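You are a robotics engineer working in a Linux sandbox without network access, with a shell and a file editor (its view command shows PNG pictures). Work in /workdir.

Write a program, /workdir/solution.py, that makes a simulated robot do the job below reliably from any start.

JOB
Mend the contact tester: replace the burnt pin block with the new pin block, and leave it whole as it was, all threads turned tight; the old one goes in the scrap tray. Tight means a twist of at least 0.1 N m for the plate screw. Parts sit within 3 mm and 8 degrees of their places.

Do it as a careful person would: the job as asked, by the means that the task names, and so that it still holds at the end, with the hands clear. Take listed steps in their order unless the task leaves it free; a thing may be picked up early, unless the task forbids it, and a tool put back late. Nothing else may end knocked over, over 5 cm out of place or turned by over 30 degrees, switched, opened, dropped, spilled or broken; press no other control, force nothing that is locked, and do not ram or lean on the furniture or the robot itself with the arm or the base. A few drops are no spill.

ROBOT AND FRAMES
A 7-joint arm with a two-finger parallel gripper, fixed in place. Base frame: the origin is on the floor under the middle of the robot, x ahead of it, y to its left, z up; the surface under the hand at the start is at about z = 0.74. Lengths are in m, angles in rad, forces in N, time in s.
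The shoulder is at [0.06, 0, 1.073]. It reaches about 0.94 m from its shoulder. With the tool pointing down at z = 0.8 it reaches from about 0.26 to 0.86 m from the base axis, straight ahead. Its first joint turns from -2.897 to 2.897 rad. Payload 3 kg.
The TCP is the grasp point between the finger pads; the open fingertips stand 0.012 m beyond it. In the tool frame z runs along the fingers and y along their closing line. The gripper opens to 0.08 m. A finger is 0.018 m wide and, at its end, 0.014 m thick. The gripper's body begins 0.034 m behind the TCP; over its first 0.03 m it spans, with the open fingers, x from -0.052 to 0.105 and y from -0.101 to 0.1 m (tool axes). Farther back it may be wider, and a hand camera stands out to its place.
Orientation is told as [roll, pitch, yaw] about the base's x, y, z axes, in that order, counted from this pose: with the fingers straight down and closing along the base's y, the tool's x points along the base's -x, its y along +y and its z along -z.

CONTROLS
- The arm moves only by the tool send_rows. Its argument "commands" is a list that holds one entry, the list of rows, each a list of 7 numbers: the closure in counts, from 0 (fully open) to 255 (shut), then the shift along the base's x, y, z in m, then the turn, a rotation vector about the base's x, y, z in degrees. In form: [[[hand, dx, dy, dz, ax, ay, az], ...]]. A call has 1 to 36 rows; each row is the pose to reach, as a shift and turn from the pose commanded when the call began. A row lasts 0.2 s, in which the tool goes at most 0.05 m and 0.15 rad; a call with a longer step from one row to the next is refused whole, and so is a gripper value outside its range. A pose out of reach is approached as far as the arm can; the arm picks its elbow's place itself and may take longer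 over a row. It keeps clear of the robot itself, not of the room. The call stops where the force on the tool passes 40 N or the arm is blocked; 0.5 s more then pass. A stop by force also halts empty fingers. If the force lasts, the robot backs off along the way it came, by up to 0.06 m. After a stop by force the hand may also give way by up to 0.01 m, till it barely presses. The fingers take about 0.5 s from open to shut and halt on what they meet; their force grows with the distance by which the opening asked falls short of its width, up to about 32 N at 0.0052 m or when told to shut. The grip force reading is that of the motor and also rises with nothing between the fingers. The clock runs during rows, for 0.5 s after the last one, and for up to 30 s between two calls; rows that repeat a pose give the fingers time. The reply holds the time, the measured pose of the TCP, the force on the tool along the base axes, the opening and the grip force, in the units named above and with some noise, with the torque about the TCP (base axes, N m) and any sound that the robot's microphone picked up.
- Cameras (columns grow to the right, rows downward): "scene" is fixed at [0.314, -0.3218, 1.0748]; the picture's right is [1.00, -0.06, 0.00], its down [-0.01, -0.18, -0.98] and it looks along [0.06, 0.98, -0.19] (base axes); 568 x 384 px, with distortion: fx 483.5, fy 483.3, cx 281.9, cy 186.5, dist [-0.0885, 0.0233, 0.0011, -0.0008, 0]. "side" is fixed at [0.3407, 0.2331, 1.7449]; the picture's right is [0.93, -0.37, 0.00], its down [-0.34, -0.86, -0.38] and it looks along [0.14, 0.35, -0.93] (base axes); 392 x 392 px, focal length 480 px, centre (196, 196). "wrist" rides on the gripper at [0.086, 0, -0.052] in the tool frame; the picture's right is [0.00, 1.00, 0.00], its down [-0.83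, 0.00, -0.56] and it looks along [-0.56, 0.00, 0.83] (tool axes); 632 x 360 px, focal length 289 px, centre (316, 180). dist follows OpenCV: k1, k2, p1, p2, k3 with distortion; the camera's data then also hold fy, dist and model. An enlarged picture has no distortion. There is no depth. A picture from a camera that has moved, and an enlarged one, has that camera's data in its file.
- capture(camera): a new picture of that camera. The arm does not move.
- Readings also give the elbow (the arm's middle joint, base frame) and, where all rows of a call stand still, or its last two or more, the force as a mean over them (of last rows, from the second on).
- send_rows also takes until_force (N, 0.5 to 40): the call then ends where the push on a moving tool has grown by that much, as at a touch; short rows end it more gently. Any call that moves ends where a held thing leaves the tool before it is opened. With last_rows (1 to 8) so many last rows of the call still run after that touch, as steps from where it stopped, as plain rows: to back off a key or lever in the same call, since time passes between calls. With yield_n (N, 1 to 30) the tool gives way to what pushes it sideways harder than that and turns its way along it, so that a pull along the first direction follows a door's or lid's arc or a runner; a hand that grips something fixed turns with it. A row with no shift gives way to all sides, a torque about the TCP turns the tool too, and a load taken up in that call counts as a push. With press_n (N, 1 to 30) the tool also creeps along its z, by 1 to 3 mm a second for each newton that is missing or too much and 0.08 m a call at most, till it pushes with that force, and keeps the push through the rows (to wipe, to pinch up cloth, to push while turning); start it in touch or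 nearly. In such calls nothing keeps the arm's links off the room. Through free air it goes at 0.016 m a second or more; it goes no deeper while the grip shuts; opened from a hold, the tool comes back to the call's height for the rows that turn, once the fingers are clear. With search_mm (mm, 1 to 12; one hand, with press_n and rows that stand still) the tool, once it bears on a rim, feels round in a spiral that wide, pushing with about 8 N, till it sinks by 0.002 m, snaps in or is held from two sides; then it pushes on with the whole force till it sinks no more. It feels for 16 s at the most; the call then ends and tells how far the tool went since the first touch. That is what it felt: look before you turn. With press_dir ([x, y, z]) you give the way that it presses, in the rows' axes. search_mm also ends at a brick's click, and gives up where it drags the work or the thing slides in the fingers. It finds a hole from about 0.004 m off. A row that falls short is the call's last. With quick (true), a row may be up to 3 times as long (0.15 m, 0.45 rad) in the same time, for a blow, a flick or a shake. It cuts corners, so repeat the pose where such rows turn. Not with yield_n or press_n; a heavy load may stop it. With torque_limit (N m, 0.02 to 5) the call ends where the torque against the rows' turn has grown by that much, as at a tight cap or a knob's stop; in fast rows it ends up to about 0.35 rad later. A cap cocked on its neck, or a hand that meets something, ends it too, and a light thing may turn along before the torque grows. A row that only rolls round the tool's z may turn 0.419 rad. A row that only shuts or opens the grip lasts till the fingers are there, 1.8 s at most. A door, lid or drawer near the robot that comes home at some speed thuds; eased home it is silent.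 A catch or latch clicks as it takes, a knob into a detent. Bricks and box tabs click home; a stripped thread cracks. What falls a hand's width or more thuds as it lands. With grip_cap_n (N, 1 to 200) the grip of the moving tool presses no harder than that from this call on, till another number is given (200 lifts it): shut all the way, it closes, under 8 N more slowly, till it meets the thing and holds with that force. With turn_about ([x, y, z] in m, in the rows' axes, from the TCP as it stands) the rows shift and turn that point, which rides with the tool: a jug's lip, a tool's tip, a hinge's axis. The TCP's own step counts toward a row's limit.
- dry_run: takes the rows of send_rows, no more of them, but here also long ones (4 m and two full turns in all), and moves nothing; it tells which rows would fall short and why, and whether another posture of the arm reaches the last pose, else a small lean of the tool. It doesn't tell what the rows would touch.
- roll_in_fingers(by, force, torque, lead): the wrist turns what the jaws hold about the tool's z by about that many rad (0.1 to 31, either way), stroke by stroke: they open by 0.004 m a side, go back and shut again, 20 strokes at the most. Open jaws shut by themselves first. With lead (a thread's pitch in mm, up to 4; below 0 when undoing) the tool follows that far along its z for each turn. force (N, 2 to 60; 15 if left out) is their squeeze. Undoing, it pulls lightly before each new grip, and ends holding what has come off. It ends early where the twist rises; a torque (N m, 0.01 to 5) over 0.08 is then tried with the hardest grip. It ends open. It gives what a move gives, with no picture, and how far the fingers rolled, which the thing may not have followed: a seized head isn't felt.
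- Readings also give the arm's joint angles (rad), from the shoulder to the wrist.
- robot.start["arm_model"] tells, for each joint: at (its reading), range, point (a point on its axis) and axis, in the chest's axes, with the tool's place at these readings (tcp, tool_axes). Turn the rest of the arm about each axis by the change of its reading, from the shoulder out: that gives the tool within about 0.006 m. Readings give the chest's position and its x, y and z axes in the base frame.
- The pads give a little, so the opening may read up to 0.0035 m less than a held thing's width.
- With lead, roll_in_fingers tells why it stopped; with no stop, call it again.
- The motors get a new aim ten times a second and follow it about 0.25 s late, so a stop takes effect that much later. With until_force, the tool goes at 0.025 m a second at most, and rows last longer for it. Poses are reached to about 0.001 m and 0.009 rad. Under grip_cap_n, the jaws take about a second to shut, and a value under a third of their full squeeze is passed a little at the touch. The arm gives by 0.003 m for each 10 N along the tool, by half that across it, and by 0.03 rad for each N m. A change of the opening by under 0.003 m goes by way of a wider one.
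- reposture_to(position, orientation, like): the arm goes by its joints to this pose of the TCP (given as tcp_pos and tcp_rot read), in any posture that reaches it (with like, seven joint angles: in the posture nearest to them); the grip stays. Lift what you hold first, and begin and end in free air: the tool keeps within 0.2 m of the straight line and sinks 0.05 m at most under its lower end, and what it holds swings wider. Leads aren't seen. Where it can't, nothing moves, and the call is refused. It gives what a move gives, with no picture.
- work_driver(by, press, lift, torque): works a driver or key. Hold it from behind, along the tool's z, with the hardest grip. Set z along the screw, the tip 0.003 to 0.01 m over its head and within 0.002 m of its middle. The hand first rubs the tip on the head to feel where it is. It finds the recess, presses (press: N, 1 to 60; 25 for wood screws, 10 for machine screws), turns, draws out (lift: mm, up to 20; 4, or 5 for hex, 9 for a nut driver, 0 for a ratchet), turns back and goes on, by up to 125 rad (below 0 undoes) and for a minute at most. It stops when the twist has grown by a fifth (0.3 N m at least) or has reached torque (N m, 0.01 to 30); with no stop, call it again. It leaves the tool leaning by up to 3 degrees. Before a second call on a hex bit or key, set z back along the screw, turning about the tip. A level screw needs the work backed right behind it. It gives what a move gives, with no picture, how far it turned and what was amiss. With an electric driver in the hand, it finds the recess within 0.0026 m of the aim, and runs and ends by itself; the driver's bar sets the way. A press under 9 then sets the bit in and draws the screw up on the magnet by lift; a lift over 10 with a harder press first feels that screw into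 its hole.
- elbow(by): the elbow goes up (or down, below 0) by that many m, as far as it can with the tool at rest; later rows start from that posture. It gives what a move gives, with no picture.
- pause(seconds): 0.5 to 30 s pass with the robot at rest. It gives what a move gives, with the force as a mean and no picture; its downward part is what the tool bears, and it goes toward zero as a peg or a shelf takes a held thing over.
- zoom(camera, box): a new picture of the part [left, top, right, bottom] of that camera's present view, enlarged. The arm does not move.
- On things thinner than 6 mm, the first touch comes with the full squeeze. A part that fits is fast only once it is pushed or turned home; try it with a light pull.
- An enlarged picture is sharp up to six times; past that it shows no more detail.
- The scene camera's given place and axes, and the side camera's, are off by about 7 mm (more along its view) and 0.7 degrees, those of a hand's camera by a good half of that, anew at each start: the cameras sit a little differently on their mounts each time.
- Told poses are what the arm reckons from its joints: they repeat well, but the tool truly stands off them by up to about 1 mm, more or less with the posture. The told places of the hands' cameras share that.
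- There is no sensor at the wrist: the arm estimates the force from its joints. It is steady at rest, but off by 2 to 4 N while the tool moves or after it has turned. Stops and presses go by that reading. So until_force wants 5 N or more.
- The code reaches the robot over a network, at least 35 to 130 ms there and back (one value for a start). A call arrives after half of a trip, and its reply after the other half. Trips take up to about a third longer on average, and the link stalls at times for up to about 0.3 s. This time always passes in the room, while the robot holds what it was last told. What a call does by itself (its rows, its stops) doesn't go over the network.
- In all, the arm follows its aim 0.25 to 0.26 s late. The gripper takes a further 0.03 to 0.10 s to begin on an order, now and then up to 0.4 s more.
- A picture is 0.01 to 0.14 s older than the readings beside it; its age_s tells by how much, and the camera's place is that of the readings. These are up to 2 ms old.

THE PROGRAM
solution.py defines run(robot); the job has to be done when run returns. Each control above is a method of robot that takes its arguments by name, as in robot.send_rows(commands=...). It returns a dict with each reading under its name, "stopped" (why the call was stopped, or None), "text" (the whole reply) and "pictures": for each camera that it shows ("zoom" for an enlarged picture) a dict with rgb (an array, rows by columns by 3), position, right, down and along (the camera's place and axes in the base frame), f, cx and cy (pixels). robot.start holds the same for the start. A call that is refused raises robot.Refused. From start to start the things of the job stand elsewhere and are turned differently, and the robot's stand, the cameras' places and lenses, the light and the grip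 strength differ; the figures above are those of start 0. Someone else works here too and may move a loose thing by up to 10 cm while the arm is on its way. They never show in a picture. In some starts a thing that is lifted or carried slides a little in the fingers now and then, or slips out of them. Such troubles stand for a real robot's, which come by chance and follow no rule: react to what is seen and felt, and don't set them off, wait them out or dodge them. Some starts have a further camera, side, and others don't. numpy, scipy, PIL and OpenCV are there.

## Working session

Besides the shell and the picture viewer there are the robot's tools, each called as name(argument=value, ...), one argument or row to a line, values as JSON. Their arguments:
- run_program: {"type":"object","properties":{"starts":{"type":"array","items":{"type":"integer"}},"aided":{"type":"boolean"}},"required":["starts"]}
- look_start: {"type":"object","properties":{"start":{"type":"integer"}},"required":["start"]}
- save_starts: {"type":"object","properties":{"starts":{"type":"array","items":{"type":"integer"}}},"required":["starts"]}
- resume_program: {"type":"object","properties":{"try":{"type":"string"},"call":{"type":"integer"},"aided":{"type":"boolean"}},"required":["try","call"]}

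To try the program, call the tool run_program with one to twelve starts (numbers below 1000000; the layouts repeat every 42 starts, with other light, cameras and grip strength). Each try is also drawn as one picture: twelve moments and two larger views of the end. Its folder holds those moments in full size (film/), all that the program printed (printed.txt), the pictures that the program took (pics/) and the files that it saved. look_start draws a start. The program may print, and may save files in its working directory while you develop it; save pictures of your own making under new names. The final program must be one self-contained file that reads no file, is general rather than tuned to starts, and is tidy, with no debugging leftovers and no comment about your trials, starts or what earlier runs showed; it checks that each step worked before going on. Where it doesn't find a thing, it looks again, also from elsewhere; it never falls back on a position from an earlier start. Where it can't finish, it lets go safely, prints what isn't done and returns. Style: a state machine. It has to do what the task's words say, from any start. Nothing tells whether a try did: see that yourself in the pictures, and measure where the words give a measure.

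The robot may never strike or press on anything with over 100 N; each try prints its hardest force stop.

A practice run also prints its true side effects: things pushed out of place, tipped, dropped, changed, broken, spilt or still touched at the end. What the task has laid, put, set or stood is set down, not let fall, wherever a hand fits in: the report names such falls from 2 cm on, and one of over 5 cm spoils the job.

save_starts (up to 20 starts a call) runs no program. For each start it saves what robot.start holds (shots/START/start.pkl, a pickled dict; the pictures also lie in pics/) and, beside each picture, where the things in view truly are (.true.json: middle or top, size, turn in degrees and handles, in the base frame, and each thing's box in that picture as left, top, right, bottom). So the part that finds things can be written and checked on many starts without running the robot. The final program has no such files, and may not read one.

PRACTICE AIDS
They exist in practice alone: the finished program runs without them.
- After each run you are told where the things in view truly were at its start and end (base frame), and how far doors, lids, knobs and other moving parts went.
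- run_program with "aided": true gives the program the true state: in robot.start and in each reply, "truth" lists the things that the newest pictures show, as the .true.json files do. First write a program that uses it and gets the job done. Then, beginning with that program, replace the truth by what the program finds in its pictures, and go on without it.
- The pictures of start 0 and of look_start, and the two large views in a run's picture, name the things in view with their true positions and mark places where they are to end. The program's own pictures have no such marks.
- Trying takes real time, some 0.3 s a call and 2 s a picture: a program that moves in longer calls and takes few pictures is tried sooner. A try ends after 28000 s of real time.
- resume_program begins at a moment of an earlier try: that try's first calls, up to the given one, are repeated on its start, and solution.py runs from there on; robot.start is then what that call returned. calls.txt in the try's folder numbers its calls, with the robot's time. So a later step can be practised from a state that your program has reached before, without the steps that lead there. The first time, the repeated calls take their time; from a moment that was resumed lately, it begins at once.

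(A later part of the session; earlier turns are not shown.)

run_program(
  starts=[37,6,8,9,10,5,18,38],
  aided=true,
)

```text
start 37: the program ran to its end; ended at 342 s after 195 calls; force stops 0; side effects: none; picture: runs/024_start37/film.png
truly, at the start (base frame, m): new pin block middle [0.346, 0.375, 0.758], turned -100.0 degrees; keeper plate middle [0.514, 0.436, 0.8], turned -45.0 degrees; brass spacer middle [0.463, 0.487, 0.811], turned -45.0 degrees; nest plate middle [0.514, 0.436, 0.831], turned -45.0 degrees; plate screw middle [0.463, 0.487, 0.822], turned -45.0 degrees; plate screw middle [0.565, 0.385, 0.822], turned -45.0 degrees; burnt pin block middle [0.531, 0.42, 0.798], turned -45.0 degrees; scrap tray top [0.613, 0.252, 0.744], turned -49.0 degrees; electric cross screwdriver middle [0.706, 0.342, 0.899], turned -45.0 degrees; scrap tray middle [0.613, 0.252, 0.752], turned -49.0 degrees; way bar (green end pushed in: it drives in; red: o middle [0.703, 0.339, 0.848], slid to 0.005 (shut -0.005, open 0.005); electric cross screwdriver shaft middle [0.707, 0.342, 0.795], turned to 0.0 degrees (shut 0.0, open 360.0); cross screwdriver middle [0.768, 0.282, 0.841], turned -45.0 degrees; leaflet middle [0.586, 0.611, 0.873], turned -48.0 degrees
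truly, at the end (base frame, m): new pin block middle [0.346, 0.375, 0.758], turned -100.0 degrees; keeper plate middle [0.514, 0.436, 0.8], turned -45.0 degrees; brass spacer middle [0.463, 0.488, 0.811], turned -45.0 degrees; nest plate middle [0.514, 0.435, 0.831], turned -45.0 degrees; plate screw middle [0.463, 0.487, 0.828], turned 154.0 degrees; plate screw middle [0.565, 0.385, 0.828], turned 121.0 degrees; burnt pin block middle [0.531, 0.42, 0.798], turned -45.0 degrees; scrap tray top [0.613, 0.252, 0.744], turned -49.0 degrees; leaflet middle [0.586, 0.611, 0.873], turned -48.0 degrees; electric cross screwdriver middle [0.705, 0.34, 0.899], turned 127.0 degrees; way bar (green end pushed in: it drives in; red: o middle [0.702, 0.338, 0.848], slid to -0.005 (shut -0.005, open 0.005); electric cross screwdriver shaft middle [0.706, 0.342, 0.795], turned to 7276.8 degrees (shut 0.0, open 360.0); screw stand middle [0.397, 0.595, 0.749], turned -45.0 degrees; scrap tray middle [0.613, 0.252, 0.752], turned -49.0 degrees; cross screwdriver middle [0.768, 0.282, 0.841], turned -45.0 degrees
truly, parts that move: way bar (green end pushed in: it drives in; red: o slides from -5 (shut) to 5 (open) mm: 5 at the start, -5 to 5 on the way, -5 at the end; electric cross screwdriver shaft turns from 0 (shut) to 360 (open) degrees: 0 at the start, 0 to 7276.8 on the way, 7276.8 at the end
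EXPERIMENT nest(1.571)
The contact tester is mended.
sim 342 real 335 cpu 15 pics 21

start 6: the program ran to its end; ended at 316 s after 154 calls; force stops 1, the hardest at 40 N; side effects: none; picture: runs/024_start6/film.png
truly, at the start (base frame, m): new pin block middle [0.406, 0.649, 0.758], turned 167.0 degrees; keeper plate middle [0.549, 0.613, 0.8], turned -45.0 degrees; brass spacer middle [0.499, 0.664, 0.811], turned -45.0 degrees; nest plate middle [0.549, 0.613, 0.831], turned -45.0 degrees; plate screw middle [0.499, 0.664, 0.822], turned -45.0 degrees; burnt pin block middle [0.566, 0.596, 0.798], turned -45.0 degrees; scrap tray top [0.648, 0.429, 0.744], turned -49.0 degrees
truly, at the end (base frame, m): new pin block middle [0.406, 0.649, 0.758], turned 167.0 degrees; keeper plate middle [0.549, 0.613, 0.8], turned -45.0 degrees; brass spacer middle [0.499, 0.664, 0.811], turned -45.0 degrees; nest plate middle [0.542, 0.617, 0.835], turned -36.0 degrees; plate screw middle [0.484, 0.658, 0.826], turned 1.0 degrees; plate screw middle [0.6, 0.574, 0.826], turned 9.0 degrees; burnt pin block middle [0.566, 0.596, 0.798], turned -45.0 degrees; scrap tray top [0.648, 0.429, 0.744], turned -49.0 degrees; electric cross screwdriver middle [0.741, 0.521, 0.899], turned -90.0 degrees; way bar (green end pushed in: it drives in; red: o middle [0.747, 0.521, 0.849], slid to -0.005 (shut -0.005, open 0.005); screw stand middle [0.433, 0.772, 0.749], turned -45.0 degrees; electric cross screwdriver shaft middle [0.742, 0.52, 0.795], turned to 8476.8 degrees (shut 0.0, open 360.0); scrap tray middle [0.648, 0.429, 0.752], turned -49.0 degrees; cross screwdriver middle [0.803, 0.458, 0.841], turned -45.0 degrees; leaflet middle [0.816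, 0.774, 0.873], turned -41.0 degrees
truly, parts that move: way bar (green end pushed in: it drives in; red: o slides from -5 (shut) to 5 (open) mm: 5 at the start, -5 to 5 on the way, -5 at the end; electric cross screwdriver shaft turns from 0 (shut) to 360 (open) degrees: 0 at the start, 0 to 8476.8 on the way, 8476.8 at the end
EXPERIMENT nest(2.4)
Trying to find the tester: the hand did not arrive (stopped in row 29: the arm was blocked (hand on something outside); the commanded pose is now the measured one).
Trying to find the tester: the hand did not arrive (stopped in row 29: the arm was blocked (hand on something outside); the commanded pose is now the measured one).
Trying to find the tester: the hand did not arrive (stopped in row 30: the force on the tool passed its limit at 40 N (the readings are from after the stop); the commanded pose is now the measured one).
Trying to set the driver to drive in: the hand did not arrive (it fell short).
Trying to set the driver to drive in: the nest plate is no longer in the fingers.
                         ~^^^^^^^^^^^^^^^^^
  File "solution.py", line 1976, in _
    t = time.process_time(); r = old(s, *a, **k); _log(name.upper(), show(s, r), 'cpu%.1f' % (time.process_time() - t)); return r
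                                 ~~~^^^^^^^^^^^^
  File "solution.py", line 1095, in choose_grasp
    for cost, grasp, width, manner in self.options(thing, thing.pose):
                                      ~~~~~~~~~~~~^^^^^^^^^^^^^^^^^^^
  File "solution.py", line 1078, in options
    slides = thing.box(0, pose)[:, 2].min() < TABLE + 3 * MM
             ~~~~~~~~~^^^^^^^^^
  File "solution.py", line 803, in box
    return apply(self.pose if pose is None else pose, corners)
  File "solution.py", line 65, in apply
    return np.asarray(points, float) @ pose[:3, :3].T + pose[:3, 3]
                                       ~~~~^^^^^^^^
TypeError: 'NoneType' object is not subscriptable

sim 316 real 262 cpu 17 pics 30

start 8: the program ran to its end; ended at 300 s after 156 calls; force stops 0; side effects: none; picture: runs/024_start8/film.png
truly, at the start (base frame, m): new pin block middle [0.421, 0.548, 0.758], turned -162.0 degrees; keeper plate middle [0.514, 0.578, 0.8], turned -45.0 degrees; brass spacer middle [0.463, 0.629, 0.811], turned -45.0 degrees; nest plate middle [0.514, 0.578, 0.831], turned -45.0 degrees; plate screw middle [0.463, 0.629, 0.822], turned -45.0 degrees; plate screw middle [0.565, 0.527, 0.822], turned -45.0 degrees; burnt pin block middle [0.531, 0.561, 0.798], turned -45.0 degrees; scrap tray top [0.613, 0.394, 0.744], turned -49.0 degrees; electric cross screwdriver middle [0.706, 0.483, 0.899], turned -45.0 degrees
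truly, at the end (base frame, m): new pin block middle [0.421, 0.548, 0.758], turned -162.0 degrees; keeper plate middle [0.514, 0.578, 0.8], turned -45.0 degrees; brass spacer middle [0.463, 0.629, 0.811], turned -45.0 degrees; nest plate middle [0.514, 0.578, 0.83], turned -45.0 degrees; plate screw middle [0.463, 0.629, 0.822], turned -143.0 degrees; plate screw middle [0.565, 0.527, 0.822], turned -91.0 degrees; burnt pin block middle [0.531, 0.561, 0.798], turned -45.0 degrees; scrap tray top [0.613, 0.394, 0.744], turned -49.0 degrees; screw stand middle [0.397, 0.737, 0.749], turned -45.0 degrees; electric cross screwdriver middle [0.709, 0.483, 0.899], turned 60.0 degrees; way bar (green end pushed in: it drives in; red: o middle [0.712, 0.481, 0.848], slid to 0.005 (shut -0.005, open 0.005); scrap tray middle [0.613, 0.394, 0.752], turned -49.0 degrees; leaflet middle [0.645, 0.873, 0.873], turned -43.0 degrees; cross screwdriver middle [0.768, 0.423, 0.841], turned -45.0 degrees
truly, parts that move: way bar (green end pushed in: it drives in; red: o slides from -5 (shut) to 5 (open) mm: 5 at the start, -5 to 5 on the way, 5 at the end; electric cross screwdriver shaft turns from 0 (shut) to 360 (open) degrees: 0 at the start, -0.1 to 4476.8 on the way, 353 at the end
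EXPERIMENT tight()
[([0.463, 0.629, 0.828], -81.0)]
The contact tester is mended.
sim 300 real 257 cpu 16 pics 30

start 9: the program ran to its end; ended at 432 s after 219 calls; force stops 0; side effects: none; picture: runs/024_start9/film.png
truly, at the start (base frame, m): new pin block middle [0.389, 0.492, 0.758], turned 17.0 degrees; keeper plate middle [0.479, 0.613, 0.8], turned -45.0 degrees; brass spacer middle [0.428, 0.664, 0.811], turned -45.0 degrees; nest plate middle [0.479, 0.613, 0.831], turned -45.0 degrees; plate screw middle [0.428, 0.664, 0.822], turned -45.0 degrees; plate screw middle [0.53, 0.562, 0.822], turned -45.0 degrees; burnt pin block middle [0.495, 0.596, 0.798], turned -45.0 degrees; scrap tray top [0.578, 0.429, 0.744], turned -49.0 degrees; electric cross screwdriver middle [0.671, 0.519, 0.899], turned -45.0 degrees; scrap tray middle [0.578, 0.429, 0.752], turned -49.0 degrees; way bar (green end pushed in: it drives in; red: o middle [0.667, 0.515, 0.848], slid to 0.005 (shut -0.005, open 0.005)
truly, at the end (base frame, m): new pin block middle [0.389, 0.492, 0.758], turned 17.0 degrees; keeper plate middle [0.479, 0.613, 0.8], turned -45.0 degrees; brass spacer middle [0.428, 0.664, 0.811], turned -45.0 degrees; nest plate middle [0.479, 0.613, 0.831], turned -45.0 degrees; plate screw middle [0.428, 0.664, 0.822], turned -45.0 degrees; plate screw middle [0.53, 0.562, 0.822], turned -45.0 degrees; burnt pin block middle [0.495, 0.596, 0.798], turned -45.0 degrees; scrap tray top [0.58, 0.41, 0.744], turned -25.0 degrees; leaflet middle [0.516, 0.834, 0.873], turned -39.0 degrees; screw stand middle [0.362, 0.772, 0.749], turned -45.0 degrees; electric cross screwdriver shaft middle [0.616, 0.441, 0.816], turned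 to -0.0 degrees (shut 0.0, open 360.0); way bar (green end pushed in: it drives in; red: o middle [0.59, 0.398, 0.798], slid to -0.005 (shut -0.005, open 0.005); cross screwdriver middle [0.732, 0.458, 0.841], turned -45.0 degrees; scrap tray middle [0.58, 0.41, 0.752], turned -25.0 degrees; electric cross screwdriver middle [0.575, 0.352, 0.781], turned -115.0 degrees
truly, parts that move: way bar (green end pushed in: it drives in; red: o slides from -5 (shut) to 5 (open) mm: 5 at the start, -5 to 5 on the way, -5 at the end; electric cross screwdriver shaft turns from 0 (shut) to 360 (open) degrees: 0 at the start, 0 to 0 on the way, -0 at the end
EXPERIMENT drop("driver",0.6)
Trying to undo the plate screws: the electric driver is no longer in the fingers.
Trying to undo the plate screws: the electric driver is not to be seen.
Trying to undo the plate screws: the electric driver is not to be seen.
Trying to undo the plate screws: the electric driver is not to be seen.
Trying to undo the plate screws: the electric driver is not to be seen.
Trying to undo the plate screws: the electric driver is not to be seen.
Not done: undo the plate screws; stand the driver in its rack; see that the screws are loose; set the driver to drive in; take off the nest plate, the spacers and the keeper plate; put the burnt pin block in the scrap tray; fit the new pin block, the keeper plate, the spacers and the nest plate; tighten the plate screws; put the driver back as it stood; inspect the work.
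sim 431 real 344 cpu 97 pics 108

start 10: the program ran to its end; ended at 1064 s after 466 calls; force stops 2, the hardest at 40 N; side effects: none; picture: runs/024_start10/film.png
truly, at the start (base frame, m): new pin block middle [0.267, 0.712, 0.758], turned 42.0 degrees; keeper plate middle [0.479, 0.542, 0.8], turned -45.0 degrees; brass spacer middle [0.428, 0.593, 0.811], turned -45.0 degrees; nest plate middle [0.479, 0.542, 0.831], turned -45.0 degrees; plate screw middle [0.428, 0.593, 0.822], turned -45.0 degrees; plate screw middle [0.53, 0.491, 0.822], turned -45.0 degrees; burnt pin block middle [0.495, 0.526, 0.798], turned -45.0 degrees; scrap tray top [0.306, 0.525, 0.744], turned -140.0 degrees; scrap tray middle [0.306, 0.525, 0.752], turned -140.0 degrees; electric cross screwdriver middle [0.671, 0.448, 0.899], turned -45.0 degrees; way bar (green end pushed in: it drives in; red: o middle [0.667, 0.445, 0.848], slid to 0.005 (shut -0.005, open 0.005); screw stand middle [0.362, 0.701, 0.749], turned -45.0 degrees
truly, at the end (base frame, m): new pin block middle [0.495, 0.526, 0.798], turned 135.0 degrees; keeper plate middle [0.479, 0.542, 0.8], turned -45.0 degrees; brass spacer middle [0.428, 0.594, 0.811], turned -43.0 degrees; nest plate middle [0.478, 0.543, 0.83], turned -45.0 degrees; plate screw middle [0.428, 0.593, 0.822], turned 57.0 degrees; plate screw middle [0.53, 0.491, 0.822], turned 73.0 degrees; burnt pin block middle [0.305, 0.526, 0.762], turned -80.0 degrees; scrap tray top [0.306, 0.525, 0.744], turned -140.0 degrees; electric cross screwdriver middle [0.669, 0.447, 0.899], turned -44.0 degrees; scrap tray middle [0.306, 0.525, 0.752], turned -140.0 degrees; way bar (green end pushed in: it drives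 in; red: o middle [0.666, 0.444, 0.848], slid to 0.005 (shut -0.005, open 0.005); electric cross screwdriver shaft middle [0.671, 0.449, 0.795], turned to 518.3 degrees (shut 0.0, open 360.0); cross screwdriver middle [0.732, 0.388, 0.841], turned -45.0 degrees; screw stand middle [0.362, 0.701, 0.749], turned -45.0 degrees
truly, parts that move: way bar (green end pushed in: it drives in; red: o slides from -5 (shut) to 5 (open) mm: 5 at the start, -5 to 5 on the way, 5 at the end; electric cross screwdriver shaft turns from 0 (shut) to 360 (open) degrees: 0 at the start, -0.1 to 7355.2 on the way, 518.3 at the end
EXPERIMENT drop("nest",0.6)
Trying to take off the nest plate, the spacers and the keeper plate: the nest plate is no longer in the fingers.
Trying to take off the nest plate, the spacers and the keeper plate: there is no way to take hold of the nest plate as it lies.
Trying to take off the nest plate, the spacers and the keeper plate: there is no way to take hold of the nest plate as it lies.
The contact tester is mended.
sim 1064 real 832 cpu 72 pics 110

start 5: the program ran to its end; ended at 805 s after 376 calls; force stops 2, the hardest at 40 N; side effects: none; picture: runs/024_start5/film.png
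truly, at the start (base frame, m): new pin block middle [0.675, 0.515, 0.758], turned 125.0 degrees; keeper plate middle [0.549, 0.472, 0.8], turned -45.0 degrees; brass spacer middle [0.499, 0.523, 0.811], turned -45.0 degrees; nest plate middle [0.549, 0.472, 0.831], turned -45.0 degrees; plate screw middle [0.499, 0.523, 0.822], turned -45.0 degrees; burnt pin block middle [0.566, 0.455, 0.798], turned -45.0 degrees; scrap tray top [0.648, 0.288, 0.744], turned -49.0 degrees; screw stand middle [0.433, 0.631, 0.749], turned -45.0 degrees
truly, at the end (base frame, m): new pin block middle [0.566, 0.455, 0.798], turned 135.0 degrees; keeper plate middle [0.549, 0.472, 0.8], turned -45.0 degrees; brass spacer middle [0.498, 0.523, 0.811], turned -90.0 degrees; nest plate middle [0.549, 0.472, 0.83], turned -45.0 degrees; plate screw middle [0.499, 0.523, 0.822], turned 60.0 degrees; plate screw middle [0.6, 0.421, 0.822], turned 115.0 degrees; burnt pin block middle [0.649, 0.288, 0.762], turned -138.0 degrees; scrap tray top [0.648, 0.288, 0.744], turned -49.0 degrees; electric cross screwdriver middle [0.744, 0.377, 0.899], turned -45.0 degrees; way bar (green end pushed in: it drives in; red: o middle [0.74, 0.374, 0.849], slid to 0.005 (shut -0.005, open 0.005); scrap tray middle [0.648, 0.288, 0.752], turned -49.0 degrees; electric cross screwdriver shaft middle [0.742, 0.378, 0.795], turned to 2254.6 degrees (shut 0.0, open 360.0); cross screwdriver middle [0.803, 0.317, 0.841], turned -45.0 degrees; screw stand middle [0.433, 0.631, 0.749], turned -45.0 degrees
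truly, parts that move: way bar (green end pushed in: it drives in; red: o slides from -5 (shut) to 5 (open) mm: 5 at the start, -5 to 5 on the way, 5 at the end; electric cross screwdriver shaft turns from 0 (shut) to 360 (open) degrees: 0 at the start, -0.1 to 8078.3 on the way, 2254.6 at the end
The contact tester is mended.
sim 805 real 601 cpu 47 pics 87

start 18: the program ran to its end; ended at 799 s after 377 calls; force stops 0; side effects: none; picture: runs/024_start18/film.png
truly, at the start (base frame, m): new pin block middle [0.564, 0.65, 0.758], turned -91.0 degrees; keeper plate middle [0.514, 0.578, 0.8], turned -45.0 degrees; brass spacer middle [0.463, 0.629, 0.811], turned -45.0 degrees; nest plate middle [0.514, 0.578, 0.831], turned -45.0 degrees; plate screw middle [0.463, 0.629, 0.822], turned -45.0 degrees; plate screw middle [0.565, 0.527, 0.822], turned -45.0 degrees; burnt pin block middle [0.53, 0.561, 0.798], turned -45.0 degrees; scrap tray top [0.613, 0.394, 0.744], turned -49.0 degrees; scrap tray middle [0.613, 0.394, 0.752], turned -49.0 degrees; electric cross screwdriver middle [0.706, 0.484, 0.899], turned -45.0 degrees; way bar (green end pushed in: it drives in; red: o middle [0.703, 0.48, 0.848], slid to 0.005 (shut -0.005, open 0.005); cross screwdriver middle [0.768, 0.423, 0.841], turned -45.0 degrees
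truly, at the end (base frame, m): new pin block middle [0.531, 0.562, 0.798], turned 135.0 degrees; keeper plate middle [0.514, 0.578, 0.8], turned -45.0 degrees; brass spacer middle [0.463, 0.629, 0.811], turned -44.0 degrees; nest plate middle [0.514, 0.577, 0.83], turned -45.0 degrees; plate screw middle [0.463, 0.629, 0.822], turned -176.0 degrees; plate screw middle [0.565, 0.527, 0.822], turned -119.0 degrees; burnt pin block middle [0.614, 0.395, 0.762], turned -138.0 degrees; scrap tray top [0.613, 0.394, 0.744], turned -49.0 degrees; electric cross screwdriver middle [0.708, 0.481, 0.899], turned -37.0 degrees; way bar (green end pushed in: it drives in; red: o middle [0.704, 0.478, 0.848], slid to 0.005 (shut -0.005, open 0.005); scrap tray middle [0.613, 0.394, 0.752], turned -49.0 degrees; electric cross screwdriver shaft middle [0.707, 0.484, 0.795], turned to 2802.9 degrees (shut 0.0, open 360.0); cross screwdriver middle [0.768, 0.423, 0.841], turned -45.0 degrees; screw stand middle [0.397, 0.737, 0.749], turned -45.0 degrees
truly, parts that move: way bar (green end pushed in: it drives in; red: o slides from -5 (shut) to 5 (open) mm: 5 at the start, -5 to 5 on the way, 5 at the end; electric cross screwdriver shaft turns from 0 (shut) to 360 (open) degrees: 0 at the start, 0 to 7841.4 on the way, 2802.9 at the end
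The contact tester is mended.
sim 799 real 610 cpu 49 pics 87

start 38: the program ran to its end; ended at 650 s after 287 calls; force stops 0; side effects: none; picture: runs/024_start38/film.png
truly, at the start (base frame, m): new pin block middle [0.944, 0.075, 0.758], turned 93.0 degrees; keeper plate middle [0.822, 0.145, 0.8], turned -90.0 degrees; brass spacer middle [0.822, 0.217, 0.811], turned -90.0 degrees; nest plate middle [0.822, 0.145, 0.831], turned -90.0 degrees; burnt pin block middle [0.822, 0.121, 0.798], turned -90.0 degrees; scrap tray top [0.762, -0.055, 0.744], turned -94.0 degrees
truly, at the end (base frame, m): new pin block middle [0.943, 0.097, 0.758], turned 91.0 degrees; keeper plate middle [0.572, 0.145, 0.744], turned -90.0 degrees; brass spacer middle [0.712, 0.305, 0.747], turned -90.0 degrees; brass spacer middle [0.673, -0.014, 0.747], turned -90.0 degrees; nest plate middle [0.672, 0.145, 0.752], turned -90.0 degrees; plate screw middle [0.672, 0.216, 0.75], turned 56.0 degrees; plate screw middle [0.672, 0.073, 0.75], turned 37.0 degrees; burnt pin block middle [0.763, -0.055, 0.762], turned 175.0 degrees; scrap tray top [0.762, -0.055, 0.744], turned -94.0 degrees; electric cross screwdriver middle [0.895, -0.059, 0.899], turned 53.0 degrees; way bar (green end pushed in: it drives in; red: o middle [0.898, -0.062, 0.848], slid to 0.005 (shut -0.005, open 0.005); cross screwdriver middle [0.892, -0.144, 0.841], turned -90.0 degrees; electric cross screwdriver shaft middle [0.892, -0.058, 0.795], turned to 8287.3 degrees (shut 0.0, open 360.0); scrap tray middle [0.762, -0.055, 0.752], turned -94.0 degrees; leaflet middle [1.16, 0.24, 0.873], turned -88.0 degrees
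truly, parts that move: way bar (green end pushed in: it drives in; red: o slides from -5 (shut) to 5 (open) mm: 5 at the start, -5 to 5 on the way, 5 at the end; electric cross screwdriver shaft turns from 0 (shut) to 360 (open) degrees: 0 at the start, 0 to 8306.2 on the way, 8287.3 at the end
Trying to fit the new pin block, the keeper plate, the spacers and the nest plate: there is no way to take hold of the new pin block as it lies.
Trying to fit the new pin block, the keeper plate, the spacers and the nest plate: there is no way to take hold of the new pin block as it lies.
Trying to push a part out into the open: there is no way to get at the new pin block.
Trying to push a part out into the open: there is no way to get at the new pin block.
Trying to push a part out into the open: there is no way to get at the new pin block.
Trying to push a part out into the open: there is no way to get at the new pin block.
Trying to push a part out into the open: there is no way to get at the new pin block.
Not done: fit the new pin block, the keeper plate, the spacers and the nest plate; tighten the plate screws; put the driver back as it stood; inspect the work.
sim 650 real 686 cpu 231 pics 63
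```

```bash
cd /workdir; ls; wc -l src/*.py
```

```text
L
M
build.sh
dev
mont.py
pics
runs
shots
solution.py
src
start0
summ.py
  122 src/00_head.py
  137 src/10_shape.py
  170 src/20_hand.py
  246 src/30_view.py
  130 src/40_things.py
  209 src/50_scene.py
  135 src/60_pilot.py
  146 src/65_lookout.py
  104 src/70_handler.py
  264 src/80_driver.py
  265 src/90_job.py
 1928 total
```

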